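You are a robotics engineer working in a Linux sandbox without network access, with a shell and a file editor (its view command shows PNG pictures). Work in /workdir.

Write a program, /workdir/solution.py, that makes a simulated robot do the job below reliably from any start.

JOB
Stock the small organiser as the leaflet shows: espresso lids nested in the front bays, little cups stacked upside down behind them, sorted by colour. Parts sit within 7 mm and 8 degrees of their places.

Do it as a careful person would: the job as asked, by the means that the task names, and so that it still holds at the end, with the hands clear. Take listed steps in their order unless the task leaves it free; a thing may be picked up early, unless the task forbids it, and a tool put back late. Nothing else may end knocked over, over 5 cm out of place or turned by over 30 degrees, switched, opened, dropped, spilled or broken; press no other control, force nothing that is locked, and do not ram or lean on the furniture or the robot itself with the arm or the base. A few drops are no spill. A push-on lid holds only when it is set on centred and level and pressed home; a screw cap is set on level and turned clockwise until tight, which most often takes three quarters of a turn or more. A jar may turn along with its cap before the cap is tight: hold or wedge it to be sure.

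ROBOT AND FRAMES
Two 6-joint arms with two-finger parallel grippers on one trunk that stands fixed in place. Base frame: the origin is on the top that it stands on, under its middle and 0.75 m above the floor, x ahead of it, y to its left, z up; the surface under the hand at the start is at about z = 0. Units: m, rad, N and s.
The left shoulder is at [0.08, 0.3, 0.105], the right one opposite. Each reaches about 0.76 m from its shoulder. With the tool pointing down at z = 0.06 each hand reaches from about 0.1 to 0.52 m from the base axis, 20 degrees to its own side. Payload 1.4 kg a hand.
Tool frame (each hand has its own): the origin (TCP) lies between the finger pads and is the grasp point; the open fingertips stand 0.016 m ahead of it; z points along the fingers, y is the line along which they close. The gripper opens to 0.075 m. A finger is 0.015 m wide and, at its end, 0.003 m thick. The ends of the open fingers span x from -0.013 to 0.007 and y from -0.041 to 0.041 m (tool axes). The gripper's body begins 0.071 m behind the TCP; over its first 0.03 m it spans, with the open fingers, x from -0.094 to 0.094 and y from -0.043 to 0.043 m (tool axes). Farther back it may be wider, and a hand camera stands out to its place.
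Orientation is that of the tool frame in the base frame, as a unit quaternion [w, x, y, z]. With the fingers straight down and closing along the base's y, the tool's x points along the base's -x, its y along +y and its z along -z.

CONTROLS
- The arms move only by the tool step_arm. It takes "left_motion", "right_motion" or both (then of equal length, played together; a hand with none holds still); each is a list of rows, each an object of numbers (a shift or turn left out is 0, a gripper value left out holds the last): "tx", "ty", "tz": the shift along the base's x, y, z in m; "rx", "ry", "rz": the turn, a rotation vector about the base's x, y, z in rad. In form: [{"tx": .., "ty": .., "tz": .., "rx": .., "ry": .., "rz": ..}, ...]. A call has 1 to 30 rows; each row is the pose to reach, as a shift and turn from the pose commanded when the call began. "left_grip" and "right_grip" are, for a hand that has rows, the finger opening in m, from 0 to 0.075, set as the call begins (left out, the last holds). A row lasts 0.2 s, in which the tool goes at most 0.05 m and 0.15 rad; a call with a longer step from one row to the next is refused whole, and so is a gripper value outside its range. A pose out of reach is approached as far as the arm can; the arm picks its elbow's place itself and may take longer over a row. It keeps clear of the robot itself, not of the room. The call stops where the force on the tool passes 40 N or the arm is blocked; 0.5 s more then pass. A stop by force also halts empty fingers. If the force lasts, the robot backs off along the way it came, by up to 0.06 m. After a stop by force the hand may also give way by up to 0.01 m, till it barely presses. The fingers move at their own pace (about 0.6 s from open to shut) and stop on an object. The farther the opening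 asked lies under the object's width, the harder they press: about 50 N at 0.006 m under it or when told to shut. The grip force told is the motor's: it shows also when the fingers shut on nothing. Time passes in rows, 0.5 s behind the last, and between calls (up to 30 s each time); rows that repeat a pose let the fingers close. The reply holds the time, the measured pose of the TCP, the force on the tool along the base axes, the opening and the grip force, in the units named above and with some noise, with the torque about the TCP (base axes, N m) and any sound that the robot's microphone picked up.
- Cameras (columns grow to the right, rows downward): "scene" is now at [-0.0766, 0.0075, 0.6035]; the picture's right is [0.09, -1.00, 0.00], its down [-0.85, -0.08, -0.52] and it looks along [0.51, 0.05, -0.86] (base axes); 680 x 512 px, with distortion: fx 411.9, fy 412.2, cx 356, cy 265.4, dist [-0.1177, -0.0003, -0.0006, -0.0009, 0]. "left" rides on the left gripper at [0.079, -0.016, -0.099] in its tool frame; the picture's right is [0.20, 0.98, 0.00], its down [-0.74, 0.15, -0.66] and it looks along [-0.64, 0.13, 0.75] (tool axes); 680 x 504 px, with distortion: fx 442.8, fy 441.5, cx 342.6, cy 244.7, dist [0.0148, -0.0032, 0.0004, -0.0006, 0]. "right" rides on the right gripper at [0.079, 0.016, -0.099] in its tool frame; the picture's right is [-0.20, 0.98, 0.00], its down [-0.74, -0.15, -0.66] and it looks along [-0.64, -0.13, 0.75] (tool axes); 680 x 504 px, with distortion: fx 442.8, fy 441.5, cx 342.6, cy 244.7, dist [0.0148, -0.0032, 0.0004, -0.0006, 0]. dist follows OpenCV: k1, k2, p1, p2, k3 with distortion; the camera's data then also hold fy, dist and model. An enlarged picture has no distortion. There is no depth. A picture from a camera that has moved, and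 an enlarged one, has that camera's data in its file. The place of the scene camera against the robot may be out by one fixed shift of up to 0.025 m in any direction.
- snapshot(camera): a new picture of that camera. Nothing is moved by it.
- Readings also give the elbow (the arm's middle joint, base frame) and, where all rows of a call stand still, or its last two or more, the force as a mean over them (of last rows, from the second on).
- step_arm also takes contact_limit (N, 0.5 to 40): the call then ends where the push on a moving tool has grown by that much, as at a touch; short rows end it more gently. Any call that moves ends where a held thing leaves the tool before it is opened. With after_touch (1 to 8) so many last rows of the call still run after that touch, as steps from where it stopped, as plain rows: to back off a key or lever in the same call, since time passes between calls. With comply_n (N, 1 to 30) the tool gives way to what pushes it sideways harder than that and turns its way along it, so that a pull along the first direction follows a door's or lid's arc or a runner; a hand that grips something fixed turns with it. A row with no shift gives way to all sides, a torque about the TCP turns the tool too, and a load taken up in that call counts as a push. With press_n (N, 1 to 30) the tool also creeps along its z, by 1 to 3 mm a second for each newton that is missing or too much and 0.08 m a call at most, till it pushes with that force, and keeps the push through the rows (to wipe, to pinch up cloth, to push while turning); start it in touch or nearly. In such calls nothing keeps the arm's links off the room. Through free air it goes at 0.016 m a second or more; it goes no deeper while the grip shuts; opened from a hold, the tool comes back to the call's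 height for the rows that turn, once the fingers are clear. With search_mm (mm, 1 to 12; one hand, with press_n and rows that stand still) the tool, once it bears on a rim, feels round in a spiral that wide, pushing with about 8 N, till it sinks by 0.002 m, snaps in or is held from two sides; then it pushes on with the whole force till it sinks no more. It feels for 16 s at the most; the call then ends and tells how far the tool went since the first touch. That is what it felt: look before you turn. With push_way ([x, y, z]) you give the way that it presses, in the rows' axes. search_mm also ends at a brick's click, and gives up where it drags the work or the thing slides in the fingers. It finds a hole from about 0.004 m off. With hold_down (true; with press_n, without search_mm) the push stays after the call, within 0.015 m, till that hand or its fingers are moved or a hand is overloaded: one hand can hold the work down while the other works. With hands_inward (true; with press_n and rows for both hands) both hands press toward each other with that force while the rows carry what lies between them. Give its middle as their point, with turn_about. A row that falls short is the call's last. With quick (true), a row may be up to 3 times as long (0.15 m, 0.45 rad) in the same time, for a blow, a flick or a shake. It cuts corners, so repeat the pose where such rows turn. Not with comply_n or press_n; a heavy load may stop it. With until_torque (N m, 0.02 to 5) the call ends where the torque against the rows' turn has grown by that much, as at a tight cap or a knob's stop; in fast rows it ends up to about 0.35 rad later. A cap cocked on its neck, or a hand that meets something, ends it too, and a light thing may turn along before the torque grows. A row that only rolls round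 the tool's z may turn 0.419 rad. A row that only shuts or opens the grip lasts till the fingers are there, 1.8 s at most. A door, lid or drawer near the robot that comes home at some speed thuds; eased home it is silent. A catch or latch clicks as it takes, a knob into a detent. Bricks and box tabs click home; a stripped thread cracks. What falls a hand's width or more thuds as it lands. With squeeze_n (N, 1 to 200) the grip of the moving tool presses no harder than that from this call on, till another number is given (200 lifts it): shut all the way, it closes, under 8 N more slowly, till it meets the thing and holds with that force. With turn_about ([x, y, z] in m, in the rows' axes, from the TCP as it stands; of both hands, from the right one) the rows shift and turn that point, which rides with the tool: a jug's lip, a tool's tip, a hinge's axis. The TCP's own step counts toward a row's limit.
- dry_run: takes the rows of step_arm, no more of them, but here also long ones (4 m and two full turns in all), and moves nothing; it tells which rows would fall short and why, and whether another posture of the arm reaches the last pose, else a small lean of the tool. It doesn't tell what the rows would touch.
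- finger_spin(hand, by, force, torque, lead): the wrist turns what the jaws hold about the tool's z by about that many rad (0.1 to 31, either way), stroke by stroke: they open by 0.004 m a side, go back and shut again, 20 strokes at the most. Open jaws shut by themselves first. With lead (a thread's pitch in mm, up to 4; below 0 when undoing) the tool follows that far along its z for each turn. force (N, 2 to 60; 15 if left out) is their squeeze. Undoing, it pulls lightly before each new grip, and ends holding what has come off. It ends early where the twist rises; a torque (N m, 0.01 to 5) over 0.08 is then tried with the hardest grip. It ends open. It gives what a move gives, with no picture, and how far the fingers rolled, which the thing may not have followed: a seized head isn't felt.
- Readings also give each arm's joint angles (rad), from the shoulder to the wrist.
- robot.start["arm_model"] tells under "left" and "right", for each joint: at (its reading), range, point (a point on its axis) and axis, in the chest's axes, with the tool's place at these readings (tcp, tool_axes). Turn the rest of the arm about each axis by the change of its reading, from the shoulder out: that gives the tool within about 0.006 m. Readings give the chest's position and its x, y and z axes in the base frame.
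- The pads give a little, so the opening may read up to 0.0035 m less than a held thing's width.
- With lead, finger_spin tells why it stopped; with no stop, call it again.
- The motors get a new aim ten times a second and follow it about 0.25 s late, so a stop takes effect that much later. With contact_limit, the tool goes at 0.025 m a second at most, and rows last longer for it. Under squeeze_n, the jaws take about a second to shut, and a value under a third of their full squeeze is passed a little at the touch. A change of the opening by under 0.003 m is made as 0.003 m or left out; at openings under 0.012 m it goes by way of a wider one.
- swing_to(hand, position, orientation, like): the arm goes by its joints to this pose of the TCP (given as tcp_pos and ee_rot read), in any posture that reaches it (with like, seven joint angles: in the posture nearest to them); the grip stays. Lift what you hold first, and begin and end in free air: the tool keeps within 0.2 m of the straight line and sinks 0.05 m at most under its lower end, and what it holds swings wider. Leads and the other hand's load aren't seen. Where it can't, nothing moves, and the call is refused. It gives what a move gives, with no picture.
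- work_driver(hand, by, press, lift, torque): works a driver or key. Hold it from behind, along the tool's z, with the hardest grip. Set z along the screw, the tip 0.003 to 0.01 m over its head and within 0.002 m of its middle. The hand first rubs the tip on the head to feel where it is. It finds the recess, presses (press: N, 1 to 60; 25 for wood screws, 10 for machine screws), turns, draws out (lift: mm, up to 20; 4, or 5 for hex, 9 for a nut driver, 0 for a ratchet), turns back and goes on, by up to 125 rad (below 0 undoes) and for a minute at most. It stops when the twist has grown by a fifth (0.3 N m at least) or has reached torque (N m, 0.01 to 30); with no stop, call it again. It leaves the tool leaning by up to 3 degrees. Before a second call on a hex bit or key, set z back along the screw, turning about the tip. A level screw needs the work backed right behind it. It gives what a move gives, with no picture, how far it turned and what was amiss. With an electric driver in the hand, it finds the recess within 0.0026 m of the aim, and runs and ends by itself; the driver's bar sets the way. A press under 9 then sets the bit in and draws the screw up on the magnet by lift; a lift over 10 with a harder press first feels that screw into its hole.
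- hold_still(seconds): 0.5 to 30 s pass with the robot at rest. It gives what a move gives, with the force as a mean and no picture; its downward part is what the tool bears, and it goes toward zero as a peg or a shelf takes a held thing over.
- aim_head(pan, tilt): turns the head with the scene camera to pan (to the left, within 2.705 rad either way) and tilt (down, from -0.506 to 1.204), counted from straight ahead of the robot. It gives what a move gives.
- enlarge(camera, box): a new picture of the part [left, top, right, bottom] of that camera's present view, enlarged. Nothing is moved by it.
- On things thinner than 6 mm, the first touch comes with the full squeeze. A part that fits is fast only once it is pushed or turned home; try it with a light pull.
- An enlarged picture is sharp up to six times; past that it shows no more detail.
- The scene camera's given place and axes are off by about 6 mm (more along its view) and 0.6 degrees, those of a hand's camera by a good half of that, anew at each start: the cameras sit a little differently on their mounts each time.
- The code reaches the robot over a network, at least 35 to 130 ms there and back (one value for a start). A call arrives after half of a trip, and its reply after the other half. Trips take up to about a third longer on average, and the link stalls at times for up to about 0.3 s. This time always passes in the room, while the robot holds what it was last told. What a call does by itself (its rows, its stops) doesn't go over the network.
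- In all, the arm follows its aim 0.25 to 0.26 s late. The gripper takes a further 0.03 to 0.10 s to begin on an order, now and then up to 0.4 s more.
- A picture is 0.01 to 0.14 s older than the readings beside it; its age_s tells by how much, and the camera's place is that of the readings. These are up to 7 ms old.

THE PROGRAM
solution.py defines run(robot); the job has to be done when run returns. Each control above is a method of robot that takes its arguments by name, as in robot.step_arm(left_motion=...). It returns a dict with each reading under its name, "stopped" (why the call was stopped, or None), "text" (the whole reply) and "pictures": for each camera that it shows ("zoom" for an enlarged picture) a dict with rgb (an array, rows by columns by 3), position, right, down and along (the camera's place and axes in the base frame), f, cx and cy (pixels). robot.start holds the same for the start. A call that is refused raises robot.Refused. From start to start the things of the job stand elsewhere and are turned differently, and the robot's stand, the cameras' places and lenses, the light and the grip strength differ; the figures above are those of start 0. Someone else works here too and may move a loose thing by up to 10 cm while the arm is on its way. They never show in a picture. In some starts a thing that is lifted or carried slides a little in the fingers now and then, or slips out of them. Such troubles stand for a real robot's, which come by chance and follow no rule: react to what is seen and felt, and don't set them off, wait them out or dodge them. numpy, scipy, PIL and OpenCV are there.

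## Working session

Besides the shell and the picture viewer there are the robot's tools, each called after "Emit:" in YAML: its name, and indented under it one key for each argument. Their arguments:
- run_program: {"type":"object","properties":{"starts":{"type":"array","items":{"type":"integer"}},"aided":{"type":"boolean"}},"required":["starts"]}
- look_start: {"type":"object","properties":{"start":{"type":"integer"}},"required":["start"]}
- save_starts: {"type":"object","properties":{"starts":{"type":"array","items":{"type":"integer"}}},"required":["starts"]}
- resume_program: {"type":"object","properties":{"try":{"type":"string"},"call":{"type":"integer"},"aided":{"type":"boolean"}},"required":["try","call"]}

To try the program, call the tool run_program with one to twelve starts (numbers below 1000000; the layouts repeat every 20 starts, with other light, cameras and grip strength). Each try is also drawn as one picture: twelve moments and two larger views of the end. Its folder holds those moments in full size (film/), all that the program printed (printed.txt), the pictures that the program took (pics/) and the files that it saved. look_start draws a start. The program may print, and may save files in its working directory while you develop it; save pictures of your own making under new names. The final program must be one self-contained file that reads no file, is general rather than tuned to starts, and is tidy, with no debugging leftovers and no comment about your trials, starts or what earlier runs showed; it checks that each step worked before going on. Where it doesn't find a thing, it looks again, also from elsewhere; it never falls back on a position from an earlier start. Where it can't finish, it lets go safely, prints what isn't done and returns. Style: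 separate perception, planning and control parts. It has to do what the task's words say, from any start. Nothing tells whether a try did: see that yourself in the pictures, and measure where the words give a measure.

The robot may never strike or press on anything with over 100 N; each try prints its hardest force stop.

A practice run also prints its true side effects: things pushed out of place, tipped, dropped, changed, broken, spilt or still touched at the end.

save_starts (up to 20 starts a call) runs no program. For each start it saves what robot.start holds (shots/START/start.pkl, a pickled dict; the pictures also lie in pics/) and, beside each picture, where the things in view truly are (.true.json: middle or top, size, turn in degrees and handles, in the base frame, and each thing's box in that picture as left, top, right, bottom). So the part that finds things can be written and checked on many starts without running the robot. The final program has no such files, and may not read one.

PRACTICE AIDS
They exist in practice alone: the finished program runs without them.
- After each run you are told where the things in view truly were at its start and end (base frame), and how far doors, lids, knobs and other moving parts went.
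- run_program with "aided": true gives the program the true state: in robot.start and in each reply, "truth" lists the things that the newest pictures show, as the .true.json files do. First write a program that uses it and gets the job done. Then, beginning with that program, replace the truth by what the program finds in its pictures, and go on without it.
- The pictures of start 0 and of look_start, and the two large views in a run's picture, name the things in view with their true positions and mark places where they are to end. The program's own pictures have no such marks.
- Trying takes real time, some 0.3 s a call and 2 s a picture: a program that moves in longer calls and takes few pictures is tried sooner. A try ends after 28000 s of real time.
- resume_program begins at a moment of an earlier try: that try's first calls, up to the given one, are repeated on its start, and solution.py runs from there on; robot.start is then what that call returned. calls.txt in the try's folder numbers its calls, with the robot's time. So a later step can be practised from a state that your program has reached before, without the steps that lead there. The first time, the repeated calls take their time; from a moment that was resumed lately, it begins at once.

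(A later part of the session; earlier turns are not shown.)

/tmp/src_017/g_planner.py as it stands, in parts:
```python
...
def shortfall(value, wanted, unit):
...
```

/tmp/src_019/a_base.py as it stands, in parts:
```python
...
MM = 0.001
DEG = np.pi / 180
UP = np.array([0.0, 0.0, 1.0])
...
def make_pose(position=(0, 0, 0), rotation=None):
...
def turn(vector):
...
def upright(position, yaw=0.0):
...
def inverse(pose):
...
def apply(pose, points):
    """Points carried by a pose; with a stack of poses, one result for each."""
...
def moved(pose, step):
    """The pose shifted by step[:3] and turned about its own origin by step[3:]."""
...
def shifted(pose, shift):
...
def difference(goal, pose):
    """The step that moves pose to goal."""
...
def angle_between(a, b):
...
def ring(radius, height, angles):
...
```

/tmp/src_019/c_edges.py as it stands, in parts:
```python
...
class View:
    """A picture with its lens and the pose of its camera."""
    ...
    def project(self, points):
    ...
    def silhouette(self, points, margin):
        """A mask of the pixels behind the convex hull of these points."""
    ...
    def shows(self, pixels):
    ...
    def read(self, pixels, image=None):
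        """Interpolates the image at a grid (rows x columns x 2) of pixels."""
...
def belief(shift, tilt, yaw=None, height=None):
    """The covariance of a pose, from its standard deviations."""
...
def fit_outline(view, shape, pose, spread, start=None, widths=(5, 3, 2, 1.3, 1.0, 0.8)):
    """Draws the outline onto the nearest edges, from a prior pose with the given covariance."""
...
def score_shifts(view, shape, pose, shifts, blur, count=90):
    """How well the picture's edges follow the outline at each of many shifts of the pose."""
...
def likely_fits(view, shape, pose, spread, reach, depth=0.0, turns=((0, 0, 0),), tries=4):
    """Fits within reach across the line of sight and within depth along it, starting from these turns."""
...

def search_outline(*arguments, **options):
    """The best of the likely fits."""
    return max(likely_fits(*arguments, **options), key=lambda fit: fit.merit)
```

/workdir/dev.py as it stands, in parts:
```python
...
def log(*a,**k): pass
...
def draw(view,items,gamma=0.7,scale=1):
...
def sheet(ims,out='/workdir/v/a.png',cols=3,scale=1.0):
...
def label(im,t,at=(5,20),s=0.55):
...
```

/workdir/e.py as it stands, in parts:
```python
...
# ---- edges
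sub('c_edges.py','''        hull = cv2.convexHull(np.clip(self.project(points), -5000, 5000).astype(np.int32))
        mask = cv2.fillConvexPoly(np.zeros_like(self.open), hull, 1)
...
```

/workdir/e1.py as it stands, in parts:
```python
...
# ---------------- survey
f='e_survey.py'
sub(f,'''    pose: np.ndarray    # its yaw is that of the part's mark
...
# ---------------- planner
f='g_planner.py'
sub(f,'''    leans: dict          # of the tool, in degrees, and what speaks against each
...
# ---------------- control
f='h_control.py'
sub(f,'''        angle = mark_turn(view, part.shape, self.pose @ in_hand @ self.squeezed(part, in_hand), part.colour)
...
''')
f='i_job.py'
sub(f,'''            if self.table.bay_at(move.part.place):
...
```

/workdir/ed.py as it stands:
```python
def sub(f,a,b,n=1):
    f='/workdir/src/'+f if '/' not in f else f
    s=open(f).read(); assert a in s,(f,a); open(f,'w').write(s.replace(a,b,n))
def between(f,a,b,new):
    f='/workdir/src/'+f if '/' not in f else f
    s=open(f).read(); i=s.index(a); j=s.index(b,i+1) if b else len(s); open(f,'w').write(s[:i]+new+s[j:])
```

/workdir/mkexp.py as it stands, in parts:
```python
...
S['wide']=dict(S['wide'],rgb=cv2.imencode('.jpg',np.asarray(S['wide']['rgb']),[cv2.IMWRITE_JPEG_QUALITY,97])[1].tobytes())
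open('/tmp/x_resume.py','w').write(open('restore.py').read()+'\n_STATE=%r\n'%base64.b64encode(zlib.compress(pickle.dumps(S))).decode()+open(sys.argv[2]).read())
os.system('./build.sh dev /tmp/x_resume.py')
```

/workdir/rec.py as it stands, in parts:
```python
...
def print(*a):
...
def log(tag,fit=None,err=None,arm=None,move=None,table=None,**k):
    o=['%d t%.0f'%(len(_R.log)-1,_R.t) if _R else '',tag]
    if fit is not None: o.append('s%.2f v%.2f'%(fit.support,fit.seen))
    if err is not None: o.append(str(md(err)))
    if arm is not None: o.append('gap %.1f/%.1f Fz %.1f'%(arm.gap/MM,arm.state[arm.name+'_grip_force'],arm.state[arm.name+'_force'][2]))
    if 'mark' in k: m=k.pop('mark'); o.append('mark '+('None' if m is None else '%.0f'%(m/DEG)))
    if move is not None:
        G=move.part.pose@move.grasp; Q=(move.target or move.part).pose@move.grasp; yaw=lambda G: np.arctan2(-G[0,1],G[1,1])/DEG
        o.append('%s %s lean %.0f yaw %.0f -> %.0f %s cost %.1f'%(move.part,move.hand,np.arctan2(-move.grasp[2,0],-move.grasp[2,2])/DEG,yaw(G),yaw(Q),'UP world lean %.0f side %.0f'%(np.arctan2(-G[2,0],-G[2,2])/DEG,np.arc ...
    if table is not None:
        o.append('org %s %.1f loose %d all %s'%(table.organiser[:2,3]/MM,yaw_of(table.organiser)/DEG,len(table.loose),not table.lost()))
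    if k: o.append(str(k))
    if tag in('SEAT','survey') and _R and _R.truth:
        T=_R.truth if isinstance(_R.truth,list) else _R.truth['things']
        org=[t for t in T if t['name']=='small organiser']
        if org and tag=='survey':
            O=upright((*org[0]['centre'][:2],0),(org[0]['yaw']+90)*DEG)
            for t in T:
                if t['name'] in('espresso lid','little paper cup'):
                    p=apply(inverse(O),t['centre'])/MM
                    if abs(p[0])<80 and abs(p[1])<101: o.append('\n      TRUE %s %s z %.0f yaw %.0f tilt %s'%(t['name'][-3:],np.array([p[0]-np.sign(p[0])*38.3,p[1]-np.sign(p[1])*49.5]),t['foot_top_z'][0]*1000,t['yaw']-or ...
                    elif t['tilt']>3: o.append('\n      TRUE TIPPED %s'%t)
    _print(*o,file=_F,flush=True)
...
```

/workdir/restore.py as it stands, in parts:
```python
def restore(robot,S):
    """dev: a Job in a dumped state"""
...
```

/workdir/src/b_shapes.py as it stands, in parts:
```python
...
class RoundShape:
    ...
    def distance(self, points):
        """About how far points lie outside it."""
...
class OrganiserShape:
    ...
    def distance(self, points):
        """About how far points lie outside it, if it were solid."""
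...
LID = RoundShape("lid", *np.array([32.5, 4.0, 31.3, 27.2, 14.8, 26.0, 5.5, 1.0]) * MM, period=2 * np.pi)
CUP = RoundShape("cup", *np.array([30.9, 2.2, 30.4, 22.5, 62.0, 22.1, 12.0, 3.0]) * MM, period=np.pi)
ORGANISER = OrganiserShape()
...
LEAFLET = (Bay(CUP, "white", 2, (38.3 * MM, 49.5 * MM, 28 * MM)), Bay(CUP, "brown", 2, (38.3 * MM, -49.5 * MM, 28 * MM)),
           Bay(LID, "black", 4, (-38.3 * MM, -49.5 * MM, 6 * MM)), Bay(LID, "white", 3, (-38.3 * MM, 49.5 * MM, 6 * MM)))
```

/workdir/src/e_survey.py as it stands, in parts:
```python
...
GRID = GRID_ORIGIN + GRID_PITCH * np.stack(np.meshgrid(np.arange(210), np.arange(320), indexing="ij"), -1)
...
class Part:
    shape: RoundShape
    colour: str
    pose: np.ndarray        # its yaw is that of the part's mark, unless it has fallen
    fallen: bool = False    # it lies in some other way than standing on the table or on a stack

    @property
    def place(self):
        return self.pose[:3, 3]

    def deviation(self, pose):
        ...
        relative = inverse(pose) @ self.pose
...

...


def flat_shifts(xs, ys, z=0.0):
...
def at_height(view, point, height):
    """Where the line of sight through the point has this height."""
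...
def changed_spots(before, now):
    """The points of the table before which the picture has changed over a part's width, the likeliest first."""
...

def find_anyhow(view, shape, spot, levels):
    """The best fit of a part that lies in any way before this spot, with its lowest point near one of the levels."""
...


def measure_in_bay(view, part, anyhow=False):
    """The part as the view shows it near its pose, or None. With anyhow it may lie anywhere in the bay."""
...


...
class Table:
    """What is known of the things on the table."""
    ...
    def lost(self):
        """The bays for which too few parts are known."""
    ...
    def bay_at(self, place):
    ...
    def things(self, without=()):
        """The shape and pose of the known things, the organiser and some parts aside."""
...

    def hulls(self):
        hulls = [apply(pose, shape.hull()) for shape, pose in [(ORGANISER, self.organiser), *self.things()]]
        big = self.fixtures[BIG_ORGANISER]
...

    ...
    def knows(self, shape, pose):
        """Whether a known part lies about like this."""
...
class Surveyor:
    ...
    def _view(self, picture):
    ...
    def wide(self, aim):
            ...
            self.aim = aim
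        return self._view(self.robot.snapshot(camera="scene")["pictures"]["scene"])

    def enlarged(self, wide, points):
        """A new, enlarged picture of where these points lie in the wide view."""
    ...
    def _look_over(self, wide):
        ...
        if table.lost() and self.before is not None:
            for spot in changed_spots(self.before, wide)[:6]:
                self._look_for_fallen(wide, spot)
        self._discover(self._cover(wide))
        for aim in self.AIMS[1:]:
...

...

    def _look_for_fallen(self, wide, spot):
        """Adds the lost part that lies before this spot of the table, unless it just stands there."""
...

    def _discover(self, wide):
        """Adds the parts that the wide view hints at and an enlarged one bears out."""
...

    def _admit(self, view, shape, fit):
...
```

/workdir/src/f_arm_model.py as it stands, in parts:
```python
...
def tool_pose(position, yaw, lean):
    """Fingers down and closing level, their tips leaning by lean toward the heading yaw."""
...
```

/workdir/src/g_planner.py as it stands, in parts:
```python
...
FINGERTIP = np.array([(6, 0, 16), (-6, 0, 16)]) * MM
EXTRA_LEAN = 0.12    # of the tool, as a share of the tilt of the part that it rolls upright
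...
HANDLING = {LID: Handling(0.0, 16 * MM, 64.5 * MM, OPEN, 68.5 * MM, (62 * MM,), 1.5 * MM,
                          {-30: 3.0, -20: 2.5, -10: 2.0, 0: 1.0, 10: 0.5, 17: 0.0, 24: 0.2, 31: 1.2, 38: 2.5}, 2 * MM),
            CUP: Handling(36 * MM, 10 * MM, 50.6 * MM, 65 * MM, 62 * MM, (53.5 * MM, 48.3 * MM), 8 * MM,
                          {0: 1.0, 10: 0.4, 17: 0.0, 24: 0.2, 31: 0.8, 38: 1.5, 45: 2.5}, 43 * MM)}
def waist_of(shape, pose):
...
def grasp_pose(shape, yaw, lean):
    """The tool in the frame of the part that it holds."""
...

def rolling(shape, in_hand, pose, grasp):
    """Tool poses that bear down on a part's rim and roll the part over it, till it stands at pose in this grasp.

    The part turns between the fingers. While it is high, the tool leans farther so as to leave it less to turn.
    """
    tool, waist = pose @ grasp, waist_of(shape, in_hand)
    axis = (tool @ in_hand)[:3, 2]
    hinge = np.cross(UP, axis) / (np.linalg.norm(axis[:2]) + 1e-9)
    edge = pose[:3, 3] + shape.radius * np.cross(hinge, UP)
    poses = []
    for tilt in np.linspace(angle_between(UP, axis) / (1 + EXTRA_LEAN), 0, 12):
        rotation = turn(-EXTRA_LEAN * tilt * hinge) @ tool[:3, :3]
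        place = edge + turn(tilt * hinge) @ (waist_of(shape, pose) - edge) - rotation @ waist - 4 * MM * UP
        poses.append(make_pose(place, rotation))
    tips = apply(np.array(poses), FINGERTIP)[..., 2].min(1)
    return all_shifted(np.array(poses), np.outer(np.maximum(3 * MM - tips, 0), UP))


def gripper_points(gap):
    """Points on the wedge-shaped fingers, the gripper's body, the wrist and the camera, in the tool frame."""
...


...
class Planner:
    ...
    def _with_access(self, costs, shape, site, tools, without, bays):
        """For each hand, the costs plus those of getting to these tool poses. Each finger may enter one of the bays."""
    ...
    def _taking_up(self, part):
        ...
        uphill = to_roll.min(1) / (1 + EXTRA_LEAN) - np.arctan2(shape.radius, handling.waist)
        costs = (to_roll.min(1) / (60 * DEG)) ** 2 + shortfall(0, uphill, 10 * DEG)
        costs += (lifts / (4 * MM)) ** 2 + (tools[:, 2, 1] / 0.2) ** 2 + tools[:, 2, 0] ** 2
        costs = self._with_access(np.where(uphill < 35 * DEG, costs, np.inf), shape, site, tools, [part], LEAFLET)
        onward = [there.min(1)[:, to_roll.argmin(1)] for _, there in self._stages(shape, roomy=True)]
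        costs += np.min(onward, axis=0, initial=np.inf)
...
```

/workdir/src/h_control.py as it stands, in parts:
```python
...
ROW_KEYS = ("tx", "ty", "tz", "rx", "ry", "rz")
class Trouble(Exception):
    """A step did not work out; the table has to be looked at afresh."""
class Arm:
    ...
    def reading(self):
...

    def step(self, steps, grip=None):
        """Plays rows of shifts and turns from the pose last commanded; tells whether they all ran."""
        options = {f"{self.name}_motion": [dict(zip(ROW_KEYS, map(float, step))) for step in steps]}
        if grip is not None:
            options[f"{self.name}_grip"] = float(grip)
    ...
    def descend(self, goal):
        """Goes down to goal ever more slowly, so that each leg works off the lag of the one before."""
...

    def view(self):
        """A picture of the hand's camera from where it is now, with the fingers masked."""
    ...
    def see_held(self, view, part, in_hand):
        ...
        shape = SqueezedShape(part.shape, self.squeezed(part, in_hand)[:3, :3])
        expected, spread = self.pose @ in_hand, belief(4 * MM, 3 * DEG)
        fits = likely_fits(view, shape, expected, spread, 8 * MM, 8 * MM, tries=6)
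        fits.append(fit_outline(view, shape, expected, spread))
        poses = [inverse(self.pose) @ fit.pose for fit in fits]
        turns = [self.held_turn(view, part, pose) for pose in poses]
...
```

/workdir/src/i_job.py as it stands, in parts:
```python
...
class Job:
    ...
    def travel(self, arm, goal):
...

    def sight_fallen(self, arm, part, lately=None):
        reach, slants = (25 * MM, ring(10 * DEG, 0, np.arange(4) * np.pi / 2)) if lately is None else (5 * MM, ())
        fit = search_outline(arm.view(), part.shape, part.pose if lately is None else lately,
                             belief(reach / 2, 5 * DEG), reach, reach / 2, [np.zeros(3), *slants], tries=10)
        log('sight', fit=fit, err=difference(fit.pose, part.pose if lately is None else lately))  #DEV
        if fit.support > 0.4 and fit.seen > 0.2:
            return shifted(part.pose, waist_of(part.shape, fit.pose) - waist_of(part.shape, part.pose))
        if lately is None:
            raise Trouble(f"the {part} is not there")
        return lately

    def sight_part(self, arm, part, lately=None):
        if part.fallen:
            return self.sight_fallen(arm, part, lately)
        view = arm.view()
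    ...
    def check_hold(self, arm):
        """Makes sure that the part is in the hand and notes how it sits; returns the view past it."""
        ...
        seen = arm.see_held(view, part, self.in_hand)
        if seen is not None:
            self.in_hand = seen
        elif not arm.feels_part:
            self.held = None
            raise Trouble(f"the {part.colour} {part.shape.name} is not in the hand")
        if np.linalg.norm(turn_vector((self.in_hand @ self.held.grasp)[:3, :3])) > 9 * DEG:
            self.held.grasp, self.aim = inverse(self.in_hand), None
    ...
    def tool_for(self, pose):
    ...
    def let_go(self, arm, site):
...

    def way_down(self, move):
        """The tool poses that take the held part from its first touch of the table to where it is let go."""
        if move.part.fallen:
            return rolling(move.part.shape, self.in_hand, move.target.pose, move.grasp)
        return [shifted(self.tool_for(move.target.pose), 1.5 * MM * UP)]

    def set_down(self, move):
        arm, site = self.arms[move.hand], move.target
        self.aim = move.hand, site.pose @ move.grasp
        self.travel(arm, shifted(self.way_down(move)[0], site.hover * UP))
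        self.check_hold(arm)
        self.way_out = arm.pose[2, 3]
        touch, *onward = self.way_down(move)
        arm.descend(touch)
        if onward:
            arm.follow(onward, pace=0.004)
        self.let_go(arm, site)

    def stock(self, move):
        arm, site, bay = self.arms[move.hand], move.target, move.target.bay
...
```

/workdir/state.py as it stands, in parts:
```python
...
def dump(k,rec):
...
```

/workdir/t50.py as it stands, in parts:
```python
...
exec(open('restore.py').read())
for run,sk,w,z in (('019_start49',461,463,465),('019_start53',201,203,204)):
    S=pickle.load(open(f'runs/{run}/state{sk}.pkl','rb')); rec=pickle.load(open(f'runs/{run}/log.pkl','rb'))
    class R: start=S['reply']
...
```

```bash
cd /workdir && python - <<'E'
from ed import *
between('e_survey.py','def find_anyhow','def measure_in_bay','''def find_lying(view, shape, spot, ways, level, spread, tries):
    """The best fit of a part that lies before this spot with its lowest point about at level.

    ways tells how it may lie: the headings and tilts of its axis.
    """
    middle, steps, starts = shape.height / 2 * UP, np.arange(-0.033, 0.034, 0.003), []
    shifts = flat_shifts(steps, steps)
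    for heading, tilt in ways:
        rotation = turn(heading * UP) @ turn((0, tilt, 0))
        height = level + ((middle - shape.hull()) @ rotation[2]).max()
        pose = make_pose(at_height(view, spot, height) - rotation @ middle, rotation)
        scores = score_shifts(view, shape, pose, shifts, 4, 60)
        peaks = scores >= ndimage.maximum_filter(scores.reshape(len(steps), -1), 3).ravel()
        starts += [(score, pose, shift) for score, shift in zip(scores[peaks], shifts[peaks])]
    starts.sort(key=lambda start: -start[0])
    return max((fit_outline(view, shape, shifted(pose, shift), spread) for _, pose, shift in starts[:tries]),
               key=lambda fit: fit.merit)


def find_anyhow(view, shape, spot, table):
    """The best fit of a part before this spot that rests on the table or, if that is much likelier, on something."""
    on_side = np.pi / 2 + np.arctan2(shape.radius - shape.top_radius, shape.height)
    at_rest = [(0, 0), (0, np.pi)] + [(heading * DEG, on_side) for heading in range(0, 360, 10) if shape is CUP]
    anyhow = list(zip(np.arange(200) * 137.5 * DEG, np.arccos(np.linspace(1, -1, 200))))
    resting, propped = find_lying(view, shape, spot, at_rest, 0.0, belief(0.01, 1 * DEG, 8 * DEG, 2 * MM), 12), []
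    for level in (0.0, 0.025, 0.05, 0.075):
        if table.to_things(at_height(view, spot, level + 0.015)[None]) < (0.04 if level else 0.06):
            fit = find_lying(view, shape, spot, anyhow, level, belief(0.01, 10 * DEG, height=4 * MM + level / 10), 30)
            if fit.merit > resting.merit + 0.06 and table.to_things(apply(fit.pose, shape.hull())) < 10 * MM:
                propped.append(fit)
    return max([resting, *propped], key=lambda fit: fit.merit)


''')
sub('e_survey.py','''    def hulls(self):
        hulls = [''','''    def to_things(self, points):
        """How near these points come to anything known."""
        return min(shape.distance(apply(inverse(pose), points)).min()
                   for shape, pose in [(ORGANISER, self.organiser), *self.things()])

    def hulls(self):
        hulls = [''')
between('e_survey.py','    def _look_for_fallen','    def _discover','''    def _look_for_fallen(self, wide):
        """Adds the lost parts that lie where the picture has changed, but for those that just stand there."""
        table, found = self.table, []
        for spot in changed_spots(self.before, wide)[:6]:
            close = self.enlarged(wide, at_height(wide, spot, 0.02) + ring(0.075, 0, np.arange(8) * np.pi / 4))
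            fits = [(close, shape, find_anyhow(close, shape, spot, table)) for shape in (LID, CUP)]
            found.append(max(fits, key=lambda item: item[2].merit))
        for close, shape, fit in sorted(found, key=lambda item: -item[2].merit):
            pose, hull = fit.pose, apply(fit.pose, shape.hull())
            lowest, kinds = hull[hull[:, 2].argmin()], [bay for bay in table.lost() if bay.shape is shape]
            on_table = lowest[2] < 12 * MM and table.bay_at(lowest) is None
            log('fallen', fit=fit, shape=shape.name, at=apply(pose, shape.height / 2 * UP) / MM, tilt=round(np.arccos(pose[2, 2]) / DEG), low=round(lowest[2] / MM))  #DEV
            if on_table:
                pose = shifted(pose, at_height(close, lowest, 0) - lowest)
            if on_table and angle_between(pose[:3, 2], UP) < 7 * DEG:
                self._admit(close, shape, fit)
            elif kinds and fit.merit > 0.5 and not table.knows(shape, pose):
                table.fallen.append(Part(shape, kinds[0].colour, pose, fallen=True))

''')
sub('e_survey.py','''            for spot in changed_spots(self.before, wide)[:6]:
                self._look_for_fallen(wide, spot)
''','''            self._look_for_fallen(wide)
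''')
E
cat > t56.py <<'E'
from dev import *
import time
exec(open('restore.py').read())
C=[c for f in sorted(glob.glob('fallen_*.pkl')) for c in pickle.load(open(f,'rb'))]
for run,sk,w,z in (('019_start53',201,203,204),):
    S=pickle.load(open(f'runs/{run}/state{sk}.pkl','rb')); rec=pickle.load(open(f'runs/{run}/log.pkl','rb'))
    class R: start=S['reply']
    job=restore(R(),S); s=job.surveyor; wide=s._view(rec[w][2]['pictures']['scene']); pic=rec[z][2]['pictures']['zoom']
    for spot in changed_spots(s.before,wide)[:2]:
        C.append(dict(run=run,k=z,pic=pic,pose=s._view(pic).pose,spot=spot,things=[(sh.name,p) for sh,p in job.table.things() if hasattr(sh,'name')],org=job.table.organiser,truth=rec[z][2]['truth']))
ims=[]; part=int(sys.argv[1])
for c in C[part::2]:
    t=Table(); t.organiser=c['org']; t.loose=[Part({'lid':LID,'cup':CUP}[n],'white',p) for n,p in c['things']]
    v=View(c['pic'],c['pose']); t0=time.time()
    F=[(sh,find_anyhow(v,sh,c['spot'],t)) for sh in (LID,CUP)]; sh,f=max(F,key=lambda i:i[1].merit)
    mid=apply(f.pose,sh.height/2*UP); T=min((x for x in c['truth'] if x['name'] in('espresso lid','little paper cup')),key=lambda x:np.linalg.norm(x['centre']-mid),default=None)
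    print(c['run'],c['k'],(c['spot'][:2]/MM).round(),sh.name,'%.2f (%.2f)'%(f.merit,min(x[1].merit for x in F)),(mid/MM).round(),'tilt %.0f low %.0f'%(np.arccos(f.pose[2,2])/DEG,apply(f.pose,sh.hull())[:,2].min()/MM),'known' if t.knows(sh,f.pose) else '','| true',T and (T['centre'],T['tilt']),'%.1fs'%(time.time()-t0),flush=True)
    ims.append(label(draw(v,[(sh,f.pose)]),'%s %d %.2f'%(c['run'],c['k'],f.merit),(5,40),1.2))
sheet(ims,out='/workdir/v/f%d.png'%part,cols=6,scale=0.35)
E
export OMP_NUM_THREADS=1; python t56.py 0 > /tmp/o0 & python t56.py 1 > /tmp/o1; wait; sort /tmp/o0 /tmp/o1
```

```text
019_start53 204 [244.  24.] lid 0.69 (0.59) [251.  27.  21.] tilt 42 low -6  | true ([0.242, 0.032, 0.028], 44) 8.6s
019_start53 204 [252. 188.] cup 0.30 (0.11) [271. 154.  26.] tilt 99 low -1  | true ([0.345, 0.189, 0.008], 0) 0.8s
022_start49 103 [108.  48.] lid 0.75 (0.42) [124.  46.   7.] tilt 180 low -1  | true ([0.114, 0.057, 0.008], 180) 0.9s
022_start49 134 [ 152. -132.] lid 0.68 (0.34) [ 177. -140.    3.] tilt 180 low -4  | true ([0.168, -0.128, 0.008], 180) 1.3s
022_start49 163 [124.  32.] lid 0.78 (0.39) [126.  32.   7.] tilt 180 low -1  | true ([0.116, 0.044, 0.008], 180) 0.9s
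022_start49 192 [ 140. -120.] lid 0.72 (0.35) [ 166. -129.    2.] tilt 180 low -5  | true ([0.157, -0.116, 0.008], 180) 1.4s
022_start49 193 [180. 420.] cup 0.34 (0.15) [171. 363.  27.] tilt 97 low -0  | true ([0.294, -0.024, 0.014], 0) 0.9s
022_start49 194 [132. 352.] cup 0.29 (0.16) [ 96. 366.  28.] tilt 96 low 0  | true ([0.294, -0.024, 0.014], 0) 1.3s
022_start49 218 [164.  12.] cup 0.76 (0.76) [150.   0.  54.] tilt 17 low 15  | true ([0.161, 0.012, 0.008], 0) 9.4s
022_start49 219 [ 344. -244.] lid 0.56 (0.51) [ 335. -197.   58.] tilt 74 low 24  | true ([0.367, -0.125, 0.059], 0) 14.8s
022_start49 220 [ 140. -120.] lid 0.70 (0.39) [ 166. -128.    3.] tilt 180 low -5  | true ([0.157, -0.116, 0.008], 180) 0.9s
022_start49 263 [164.  12.] cup 0.08 (0.07) [185.  11.  26.] tilt 98 low -0  | true ([0.294, -0.025, 0.019], 0) 0.9s
022_start49 264 [340. -40.] lid 0.71 (0.58) [310. -39.   9.] tilt 6 low -2 known | true ([0.294, -0.024, 0.014], 0) 17.7s
022_start49 265 [484. 384.] cup 0.23 (0.14) [425. 359.  28.] tilt 97 low 1  | true ([0.368, -0.028, 0.059], 0) 1.0s
022_start49 268 [164.  12.] cup 0.09 (0.07) [187. -22.  27.] tilt 98 low -0  | true ([0.157, -0.116, 0.008], 180) 1.1s
022_start49 269 [340. -44.] lid 0.71 (0.59) [310. -39.   9.] tilt 6 low -2 known | true ([0.294, -0.024, 0.014], 0) 16.5s
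022_start49 270 [696. 424.] cup 0.47 (0.21) [678. 424.  27.] tilt 97 low -0  | true ([0.368, -0.028, 0.059], 0) 1.0s
022_start49 271 [ 284. -144.] lid 0.74 (0.57) [ 314. -142.    6.] tilt 4 low -3  | true ([0.292, -0.124, 0.014], 0) 15.1s
022_start49 3 [356.  76.] cup 0.29 (0.12) [306.  69.  25.] tilt 99 low -2  | true ([0.284, 0.078, 0.008], 180) 0.9s
022_start49 36 [128.  44.] lid 0.76 (0.37) [128.  44.   7.] tilt 180 low -1  | true ([0.119, 0.056, 0.008], 180) 1.1s
022_start49 4 [288.  64.] lid 0.81 (0.36) [295.  65.   7.] tilt 179 low -1  | true ([0.284, 0.078, 0.008], 180) 5.4s
022_start49 58 [364.  92.] lid 0.80 (0.37) [377.  89.   7.] tilt 179 low -0  | true ([0.366, 0.103, 0.008], 180) 1.2s
022_start49 74 [364.  92.] lid 0.80 (0.36) [377.  89.   7.] tilt 179 low -1  | true ([0.366, 0.103, 0.008], 180) 1.2s
024_start42 121 [256.  92.] cup 0.16 (0.10) [278.  61.  26.] tilt 97 low -1  | true ([0.345, 0.089, 0.008], 0) 0.9s
024_start42 122 [272. 184.] lid 0.79 (0.34) [272. 180.   4.] tilt 1 low -4  | true ([0.26, 0.177, 0.008], 0) 4.8s
024_start42 55 [232. 208.] cup 0.26 (0.22) [203. 233.  26.] tilt 98 low -1  | true ([0.339, 0.183, 0.008], 0) 0.9s
024_start42 72 [232. 208.] cup 0.28 (0.22) [202. 233.  28.] tilt 97 low 1  | true ([0.339, 0.183, 0.008], 0) 0.8s
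024_start42 88 [232. 208.] cup 0.28 (0.22) [202. 233.  27.] tilt 97 low 0  | true ([0.339, 0.183, 0.008], 0) 0.9s
024_start42 96 [232. 208.] cup 0.28 (0.22) [202. 233.  28.] tilt 97 low 1  | true ([0.339, 0.183, 0.008], 0) 0.9s
024_start44 123 [132. -64.] cup 0.15 (0.07) [148. -40.  27.] tilt 98 low 0  | true ([0.136, 0.009, 0.008], 180) 0.8s
024_start44 124 [120.  28.] lid 0.69 (0.38) [142.  23.   8.] tilt 180 low 0  | true ([0.136, 0.009, 0.008], 180) 0.9s
024_start44 163 [144. -92.] lid 0.76 (0.48) [130. -93.   7.] tilt 180 low -0  | true ([0.125, -0.108, 0.008], 180) 0.9s
024_start44 58 [ 336. -224.] lid 0.65 (0.46) [ 313. -162.   84.] tilt 78 low 51  | true ([0.237, -0.27, 0.008], 0) 9.8s
024_start44 59 [152.  80.] lid 0.75 (0.40) [139.  75.   7.] tilt 180 low -0  | true ([0.132, 0.061, 0.008], 180) 0.9s
024_start44 98 [132. -64.] lid 0.59 (0.37) [141. -66.   4.] tilt 2 low -5  | true ([0.135, -0.08, 0.008], 0) 0.9s
```

```bash
cd /workdir && python - <<'E'
from ed import *
between('e_survey.py','def changed_spots','def find_lying','''class Change:
    """How much a picture of the table has changed before each of its points."""

    def __init__(self, before, now):
        self.view, self.floor = now, np.dstack([GRID, np.zeros(GRID.shape[:2])])
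        old, new = (view.read(view.project(self.floor), np.log(view.smooth + 20)) for view in (before, now))
        shown = now.shows(now.project(self.floor)) & (np.abs(GRID[..., 1]) < 0.46)
        self.size = np.minimum(np.abs(new - old - np.median((new - old)[shown], 0)).mean(2) * shown, 0.12)

    def spots(self):
        """The points where it has changed over a part's width, the likeliest first."""
        size = ndimage.gaussian_filter(self.size, 4)
        peaks = (size >= ndimage.maximum_filter(size, 15)) & (size > 0.045)
        return self.floor[peaks][np.argsort(-size[peaks])]

    def behind(self, hull):
        """The mean change where the picture shows this hull."""
        inside = self.view.read(self.view.project(self.floor), np.float32(self.view.silhouette(hull, 1)))
        return (self.size * inside).sum() / (inside.sum() + 1e-9)


''')
E
cat > t57.py <<'E'
from dev import *
import time
exec(open('restore.py').read())
C=[c for f in sorted(glob.glob('fallen_*.pkl')) for c in pickle.load(open(f,'rb'))]
S49=pickle.load(open(f'runs/019_start49/state461.pkl','rb'))
for run,sk,w,z in (('019_start53',201,203,204),):
    S=pickle.load(open(f'runs/{run}/state{sk}.pkl','rb')); rec=pickle.load(open(f'runs/{run}/log.pkl','rb'))
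    class R: start=S['reply']
    job=restore(R(),S); s=job.surveyor; wide=s._view(rec[w][2]['pictures']['scene']); pic=rec[z][2]['pictures']['zoom']
    for spot in Change(s.before,wide).spots()[:2]:
        C.append(dict(run=run,k=z,pic=pic,pose=s._view(pic).pose,spot=spot,things=[(sh.name,p) for sh,p in job.table.things() if hasattr(sh,'name')],org=job.table.organiser,truth=rec[z][2]['truth'],before=S['wide']))
for run in sorted({c['run'] for c in C}):
    rec=pickle.load(open(f'runs/{run}/log.pkl','rb'))
    last=lambda k:[r['pictures']['scene'] for n,a,r in rec[:k+1] if n=='snapshot' and a['camera']=='scene'][-1]
    for c in C:
        if c['run']==run:
            c['now']=last(c['k'])
            if 'before' not in c: c['before']=S49['wide'] if '022' in run else last(98) if '44' in run and c['k']>100 else last(31)
            raw=View(c['pic']).pose; 
            def fix(p):
                v=View(p); return make_pose(v.eye+c['pose'][:3,3]-raw[:3,3],v.pose[:3,:3]@raw[:3,:3].T@c['pose'][:3,:3])
            c['now_pose'],c['before_pose']=fix(c['now']),fix(c['before'])
pickle.dump(C,open('fallen.all','wb'))
E
python t57.py
cat > t56.py <<'E'
from dev import *
import time
C=pickle.load(open('fallen.all','rb'))
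ims=[]; part=int(sys.argv[1])
for c in C[part::2]:
    t=Table(); t.organiser=c['org']; t.loose=[Part({'lid':LID,'cup':CUP}[n],'white',p) for n,p in c['things']]
    v=View(c['pic'],c['pose']); t0=time.time(); ch=Change(View(c['before'],c['before_pose']),View(c['now'],c['now_pose']))
    F=[(sh,find_anyhow(v,sh,c['spot'],t)) for sh in (LID,CUP)]
    for sh,f in F:
      if f.merit>0.45:
        mid=apply(f.pose,sh.height/2*UP); T=min((x for x in c['truth'] if x['name'] in('espresso lid','little paper cup')),key=lambda x:np.linalg.norm(x['centre']-mid),default=None)
        print(c['run'],c['k'],(c['spot'][:2]/MM).round(),sh.name,'%.2f ch %.3f'%(f.merit,ch.behind(apply(f.pose,sh.hull()))),(mid/MM).round(),'tilt %.0f low %.0f'%(np.arccos(f.pose[2,2])/DEG,apply(f.pose,sh.hull())[:,2].min()/MM),'known' if t.knows(sh,f.pose) else '','| true',T and (T['centre'],T['tilt']),'%.1fs'%(time.time()-t0),flush=True)
E
export OMP_NUM_THREADS=1; python t56.py 0 > /tmp/o0 & python t56.py 1 > /tmp/o1; wait; sort /tmp/o0 /tmp/o1
```

```text
019_start53 204 [244.  24.] cup 0.59 ch 0.116 [227.  25.  66.] tilt 31 low 24  | true ([0.242, 0.032, 0.028], 44) 8.3s
019_start53 204 [244.  24.] lid 0.69 ch 0.116 [251.  27.  21.] tilt 42 low -6  | true ([0.242, 0.032, 0.028], 44) 8.3s
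022_start49 103 [108.  48.] lid 0.75 ch 0.105 [124.  46.   7.] tilt 180 low -1  | true ([0.114, 0.057, 0.008], 180) 1.0s
022_start49 134 [ 152. -132.] lid 0.68 ch 0.088 [ 177. -140.    3.] tilt 180 low -4  | true ([0.168, -0.128, 0.008], 180) 0.9s
022_start49 163 [124.  32.] lid 0.78 ch 0.108 [126.  32.   7.] tilt 180 low -1  | true ([0.116, 0.044, 0.008], 180) 1.0s
022_start49 192 [ 140. -120.] lid 0.72 ch 0.089 [ 166. -129.    2.] tilt 180 low -5  | true ([0.157, -0.116, 0.008], 180) 1.2s
022_start49 218 [164.  12.] cup 0.76 ch 0.097 [150.   0.  54.] tilt 17 low 15  | true ([0.161, 0.012, 0.008], 0) 9.6s
022_start49 218 [164.  12.] lid 0.76 ch 0.096 [171.   0.   7.] tilt 0 low -1 known | true ([0.161, 0.012, 0.008], 0) 9.6s
022_start49 219 [ 344. -244.] cup 0.51 ch 0.063 [ 322. -219.   63.] tilt 74 low 25  | true ([0.367, -0.125, 0.059], 0) 15.5s
022_start49 219 [ 344. -244.] lid 0.56 ch 0.050 [ 335. -197.   58.] tilt 74 low 24  | true ([0.367, -0.125, 0.059], 0) 15.5s
022_start49 220 [ 140. -120.] lid 0.70 ch 0.089 [ 166. -128.    3.] tilt 180 low -5  | true ([0.157, -0.116, 0.008], 180) 1.0s
022_start49 264 [340. -40.] cup 0.58 ch 0.089 [289. -36.  38.] tilt 27 low -4  | true ([0.294, -0.025, 0.019], 0) 14.4s
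022_start49 264 [340. -40.] lid 0.71 ch 0.088 [310. -39.   9.] tilt 6 low -2 known | true ([0.294, -0.024, 0.014], 0) 14.4s
022_start49 269 [340. -44.] cup 0.59 ch 0.089 [289. -36.  37.] tilt 27 low -5  | true ([0.294, -0.025, 0.019], 0) 13.4s
022_start49 269 [340. -44.] lid 0.71 ch 0.088 [310. -39.   9.] tilt 6 low -2 known | true ([0.294, -0.024, 0.014], 0) 13.4s
022_start49 270 [696. 424.] cup 0.47 ch 0.025 [678. 424.  27.] tilt 97 low -0  | true ([0.368, -0.028, 0.059], 0) 0.9s
022_start49 271 [ 284. -144.] cup 0.57 ch 0.051 [ 297. -133.   29.] tilt 135 low -9  | true ([0.291, -0.123, 0.029], 0) 15.6s
022_start49 271 [ 284. -144.] lid 0.74 ch 0.044 [ 314. -142.    6.] tilt 4 low -3  | true ([0.292, -0.124, 0.014], 0) 15.5s
022_start49 36 [128.  44.] lid 0.76 ch 0.106 [128.  44.   7.] tilt 180 low -1  | true ([0.119, 0.056, 0.008], 180) 1.1s
022_start49 4 [288.  64.] lid 0.81 ch 0.107 [295.  65.   7.] tilt 179 low -1  | true ([0.284, 0.078, 0.008], 180) 5.3s
022_start49 58 [364.  92.] lid 0.80 ch 0.107 [377.  89.   7.] tilt 179 low -0  | true ([0.366, 0.103, 0.008], 180) 1.0s
022_start49 74 [364.  92.] lid 0.80 ch 0.107 [377.  89.   7.] tilt 179 low -1  | true ([0.366, 0.103, 0.008], 180) 1.3s
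024_start42 122 [272. 184.] lid 0.79 ch 0.120 [272. 180.   4.] tilt 1 low -4  | true ([0.26, 0.177, 0.008], 0) 5.5s
024_start44 124 [120.  28.] lid 0.69 ch 0.105 [142.  23.   8.] tilt 180 low 0  | true ([0.136, 0.009, 0.008], 180) 1.0s
024_start44 163 [144. -92.] cup 0.48 ch 0.108 [117. -86.  21.] tilt 178 low -11  | true ([0.125, -0.108, 0.008], 180) 0.9s
024_start44 163 [144. -92.] lid 0.76 ch 0.109 [130. -93.   7.] tilt 180 low -0  | true ([0.125, -0.108, 0.008], 180) 0.9s
024_start44 58 [ 336. -224.] cup 0.46 ch 0.083 [ 330. -201.   23.] tilt 102 low -5  | true ([0.237, -0.27, 0.008], 0) 11.2s
024_start44 58 [ 336. -224.] lid 0.65 ch 0.032 [ 313. -162.   84.] tilt 78 low 51  | true ([0.237, -0.27, 0.008], 0) 11.2s
024_start44 59 [152.  80.] lid 0.75 ch 0.105 [139.  75.   7.] tilt 180 low -0  | true ([0.132, 0.061, 0.008], 180) 1.0s
024_start44 98 [132. -64.] lid 0.59 ch 0.107 [141. -66.   4.] tilt 2 low -5  | true ([0.135, -0.08, 0.008], 0) 1.0s
```

```bash
cd /workdir && python - <<'E'
from ed import *
between('e_survey.py','def find_anyhow','def measure_in_bay','''def find_anyhow(view, shape, spot, table):
    """Fits of a part before this spot that rests on the table or on something known, each with its merit."""
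    on_side = np.pi / 2 + np.arctan2(shape.radius - shape.top_radius, shape.height)
    at_rest = [(0, 0), (0, np.pi)] + [(heading * DEG, on_side) for heading in range(0, 360, 10) if shape is CUP]
    fit = find_lying(view, shape, spot, at_rest, 0.0, belief(0.01, 1 * DEG, yaw=8 * DEG, height=2 * MM), 12)
    yield fit, fit.merit
    anyhow = list(zip(np.arange(200) * 137.5 * DEG, np.arccos(np.linspace(1, -1, 200))))
    for level in (0.0, 0.025, 0.05, 0.075):
        if table.to_things(at_height(view, spot, level + 0.015)[None]) < (0.04 if level else 0.06):
            fit = find_lying(view, shape, spot, anyhow, level, belief(0.01, 10 * DEG, height=4 * MM + level / 10), 30)
            if table.to_things(apply(fit.pose, shape.hull())) < 10 * MM:
                yield fit, fit.merit - 0.06


''')
between('e_survey.py','    def _look_for_fallen','    def _discover','''    def _look_for_fallen(self, wide):
        """Adds the lost parts that lie where the picture has changed."""
        change, found = Change(self.before, wide), []
        for spot in change.spots()[:6]:
            close = self.enlarged(wide, at_height(wide, spot, 0.02) + ring(0.075, 0, np.arange(8) * np.pi / 4))
            fits = [(merit - 4 * max(0.09 - change.behind(apply(fit.pose, shape.hull())), 0), close, shape, fit)
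                    for shape in (LID, CUP) for fit, merit in find_anyhow(close, shape, spot, self.table)]
            found.append(max(fits, key=lambda item: item[0]))
        for merit, close, shape, fit in sorted(found, key=lambda item: -item[0]):
            log('fallen', fit=fit, merit=round(merit, 2), shape=shape.name, at=apply(fit.pose, shape.height / 2 * UP) / MM, tilt=round(np.arccos(fit.pose[2, 2]) / DEG), low=round(apply(fit.pose, shape.hull())[:, 2].min() / MM))  #DEV
            if merit > 0.48:
                self._admit_anyhow(close, shape, fit)

    def _admit_anyhow(self, view, shape, fit):
        table, pose, hull = self.table, fit.pose, apply(fit.pose, shape.hull())
        lowest, kinds = hull[hull[:, 2].argmin()], [bay for bay in table.lost() if bay.shape is shape]
        on_table = lowest[2] < 12 * MM and table.bay_at(lowest) is None
        if on_table:
            pose = shifted(pose, at_height(view, lowest, 0) - lowest)
        if on_table and angle_between(pose[:3, 2], UP) < 7 * DEG:
            self._admit(view, shape, fit)
        elif kinds and not table.knows(shape, pose):
            doubt = np.zeros(3) if on_table else lowest - at_height(view, lowest, lowest[2] + 15 * MM)
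            table.fallen.append(Part(shape, kinds[0].colour, pose, fallen=True, doubt=doubt))

''')
sub('e_survey.py','''    pose: np.ndarray        # its yaw is that of the part's mark, unless it has fallen
    fallen: bool = False    # it lies in some other way than standing on the table or on a stack
''','''    pose: np.ndarray            # its yaw is that of the part's mark, unless it has fallen
    fallen: bool = False        # it lies in some other way than standing on the table or on a stack
    doubt: np.ndarray = None    # how far off a fallen one may be, either way along the scene camera's sight
''')
sub('c_edges.py','''def search_outline(''','''def fits_near(view, shape, pose, spread, reach):
    """The likely fits within reach of pose, and that from pose itself."""
    return [*likely_fits(view, shape, pose, spread, reach, 8 * MM, tries=6), fit_outline(view, shape, pose, spread)]


def search_outline(''')
sub('h_control.py','''        expected, spread = self.pose @ in_hand, belief(4 * MM, 3 * DEG)
        fits = likely_fits(view, shape, expected, spread, 8 * MM, 8 * MM, tries=6)
        fits.append(fit_outline(view, shape, expected, spread))
''','''        expected = self.pose @ in_hand
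        fits = fits_near(view, shape, expected, belief(4 * MM, 3 * DEG), 8 * MM)
''')
sub('h_control.py','''    def step(self, steps, grip=None):
        """Plays rows of shifts and turns from the pose last commanded; tells whether they all ran."""
        options = {f"{self.name}_motion": [dict(zip(ROW_KEYS, map(float, step))) for step in steps]}
''','''    def step(self, steps, grip=None, **options):
        """Plays rows of shifts and turns from the pose last commanded; tells whether they all ran."""
        options[f"{self.name}_motion"] = [dict(zip(ROW_KEYS, map(float, step))) for step in steps]
''')
sub('h_control.py','''    def view(self):''','''    def drag(self, shift):
        """Bears down lightly with what is held, and draws the tool along the table by most of this shift."""
        goal, shares = self.reading[:3, 3] + shift, np.clip(np.linspace(-0.4, 1, 15), 0, 1)
        for _ in range(4):
            rest = (goal - self.reading[:3, 3]) * (1, 1, 0)
            if rest @ shift <= 0.25 * shift @ shift:
                return
            self.step(np.outer(shares, np.r_[rest, 0, 0, 0]), press_n=4, push_way=[0, 0, -1])
            log('drag', arm=self, rest=(goal - self.reading[:3, 3]) / MM, F=self.state[self.name + '_force'])  #DEV

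    def view(self):''')
between('i_job.py','    def sight_fallen','    def sight_part','''    def sight_fallen(self, arm, part, lately=None):
        view, spread = arm.view(), belief(6 * MM, 4 * DEG)
        starts = [shifted(part.pose, s * part.doubt) for s in (-1, 0, 1)] if lately is None else [lately]
        scored = [(fit.merit - np.linalg.norm((fit.pose - start)[:3, 3]) / 0.1, fit)
                  for start in starts for fit in fits_near(view, part.shape, start, spread, 14 * MM)]
        fit = max(scored, key=lambda item: item[0])[1]
        log('sight', fit=fit, err=difference(fit.pose, part.pose if lately is None else lately))  #DEV
        if fit.support > 0.45 and fit.seen > 0.2:
            return shifted(part.pose, waist_of(part.shape, fit.pose) - waist_of(part.shape, part.pose))
        if lately is None:
            raise Trouble(f"the {part} is not there")
        return lately

''')
sub('i_job.py','''        if seen is not None:
            self.in_hand = seen
        elif not arm.feels_part:
            self.held = None
            raise Trouble(f"the {part.colour} {part.shape.name} is not in the hand")
''','''        # A cup gives so much that the fingers may not feel it.
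        if not arm.feels_part and (seen is None or part.shape is LID):
            self.held = None
            raise Trouble(f"the {part.colour} {part.shape.name} is not in the hand")
        if seen is not None:
            self.in_hand = seen
''')
between('i_job.py','    def way_down','    def stock','''    def way_down(self, move):
        """The tool pose with the held part just over the table, and the shift that then rolls the part upright."""
        if move.part.fallen:
            return rolling(move.part.shape, self.in_hand, move.target.pose, move.grasp)
        return shifted(self.tool_for(move.target.pose), 1.5 * MM * UP), np.zeros(3)

    def set_down(self, move):
        arm, site = self.arms[move.hand], move.target
        self.aim = move.hand, site.pose @ move.grasp
        self.travel(arm, shifted(self.way_down(move)[0], site.hover * UP))
        self.check_hold(arm)
        self.way_out = arm.pose[2, 3]
        tool, shift = self.way_down(move)
        arm.descend(tool)
        arm.drag(shift)
        self.let_go(arm, site)

''')
between('g_planner.py','def rolling','def gripper_points','''def rolling(shape, in_hand, pose, grasp):
    """For a part that is held at a tilt and is to stand at pose: the tool pose that brings its rim to the table, and
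    the level shift that then rolls it over its rim, turning between the fingers, till it would fall upright.

    The tool leans farther than in the grasp so as to leave the part less to turn.
    """
    tool, waist = pose @ grasp, HANDLING[shape].waist
    axis = (tool @ in_hand)[:3, 2]
    hinge = np.cross(UP, axis) / (np.linalg.norm(axis[:2]) + 1e-9)
    tilt, tipping = angle_between(UP, axis) / (1 + EXTRA_LEAN), np.arctan2(shape.radius, waist)
    tool = moved(tool, np.r_[0, 0, 0, -EXTRA_LEAN * tilt * hinge])
    outward, (now, then) = np.cross(hinge, UP), (np.cos(tipping - t + np.pi / 2) for t in (tilt, 0.4 * tipping))
    now, then = np.hypot(shape.radius, waist) * np.array([now, then])
    tool = shifted(tool, pose[:3, 3] + (shape.radius + now) * outward - waist_of(shape, tool @ in_hand))
    lowest = min(apply(tool @ in_hand, shape.hull())[:, 2].min(), apply(tool, FINGERTIP)[:, 2].min())
    return shifted(tool, (3 * MM - lowest) * UP), (0.4 * tipping < tilt < tipping + 35 * DEG) * (then - now) * outward


''')
sub('g_planner.py','''        costs = self._with_access(np.where(uphill < 35 * DEG, costs, np.inf), shape, site, tools, [part], LEAFLET)
''','''        costs = self._with_access(costs, shape, site, tools, [part], LEAFLET)
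''')
sub('g_planner.py','''(to_roll.min(1) / (60 * DEG)) ** 2 + shortfall(0, uphill, 10 * DEG)''','''(to_roll.min(1) / (60 * DEG)) ** 2 + np.maximum(uphill, 0) / (4 * DEG)''')
E
cat > t58.py <<'E'
from dev import *
for shape,rel,g in ((LID,-130,-30),(LID,145,38),(LID,-60,-30),(LID,20,17),(CUP,-48,0),(CUP,60,45),(CUP,130,45)):
    tool=tool_pose(HANDLING[shape].waist*UP,0,rel*DEG)@make_pose((0,0,-0.01)); ih=inverse(tool)
    t,s=rolling(shape,ih,make_pose((0.2,0,0)),grasp_pose(shape,0,g*DEG)); P=t@ih; h=apply(P,shape.hull())
    print(shape.name,rel,g,'tilt %.0f'%(np.arccos(P[2,2])/DEG),'axis',P[:3,2],'waist',waist_of(shape,P)/MM,'lowest',h[h[:,2].argmin()]/MM,'shift',s/MM,'grip low',apply(t,gripper_points(0.075))[:,2].min()/MM)
E
python t58.py
```

```text
lid -130 -30 tilt 89 axis [-1.    0.    0.01] waist [165.91   0.    35.52] lowest [167.5   0.    3. ] shift [27.21 -0.   -0.  ] grip low 16.970859927392286
lid 145 38 tilt 96 axis [ 1.   0.  -0.1] waist [237.63   0.    35.54] lowest [236.48   0.     3.  ] shift [-30.75  -0.     0.  ] grip low 26.321822465422976
lid -60 -30 tilt 27 axis [-0.45  0.    0.89] waist [195.61   0.    19.43] lowest [167.5   0.    3. ] shift [-0.  0.  0.] grip low 11.125285527988241
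lid 20 17 tilt 3 axis [0.05 0.   1.  ] waist [200.13   0.    10.51] lowest [232.5   0.    7. ] shift [0. 0. 0.] grip low 2.7022680671265653
cup -48 0 tilt 43 axis [-0.68  0.    0.73] waist [162.5    0.    55.54] lowest [169.1   0.    3. ] shift [25.93 -0.   -0.  ] grip low 49.02488646827202
cup 60 45 tilt 13 axis [0.23 0.   0.97] waist [210.8    0.    51.99] lowest [230.9   0.    3. ] shift [0. 0. 0.] grip low 42.77926379394352
cup 130 45 tilt 76 axis [0.97 0.   0.24] waist [265.07   0.    43.45] lowest [230.9   0.    3. ] shift [-0. -0. -0.] grip low 30.02900237554669
```

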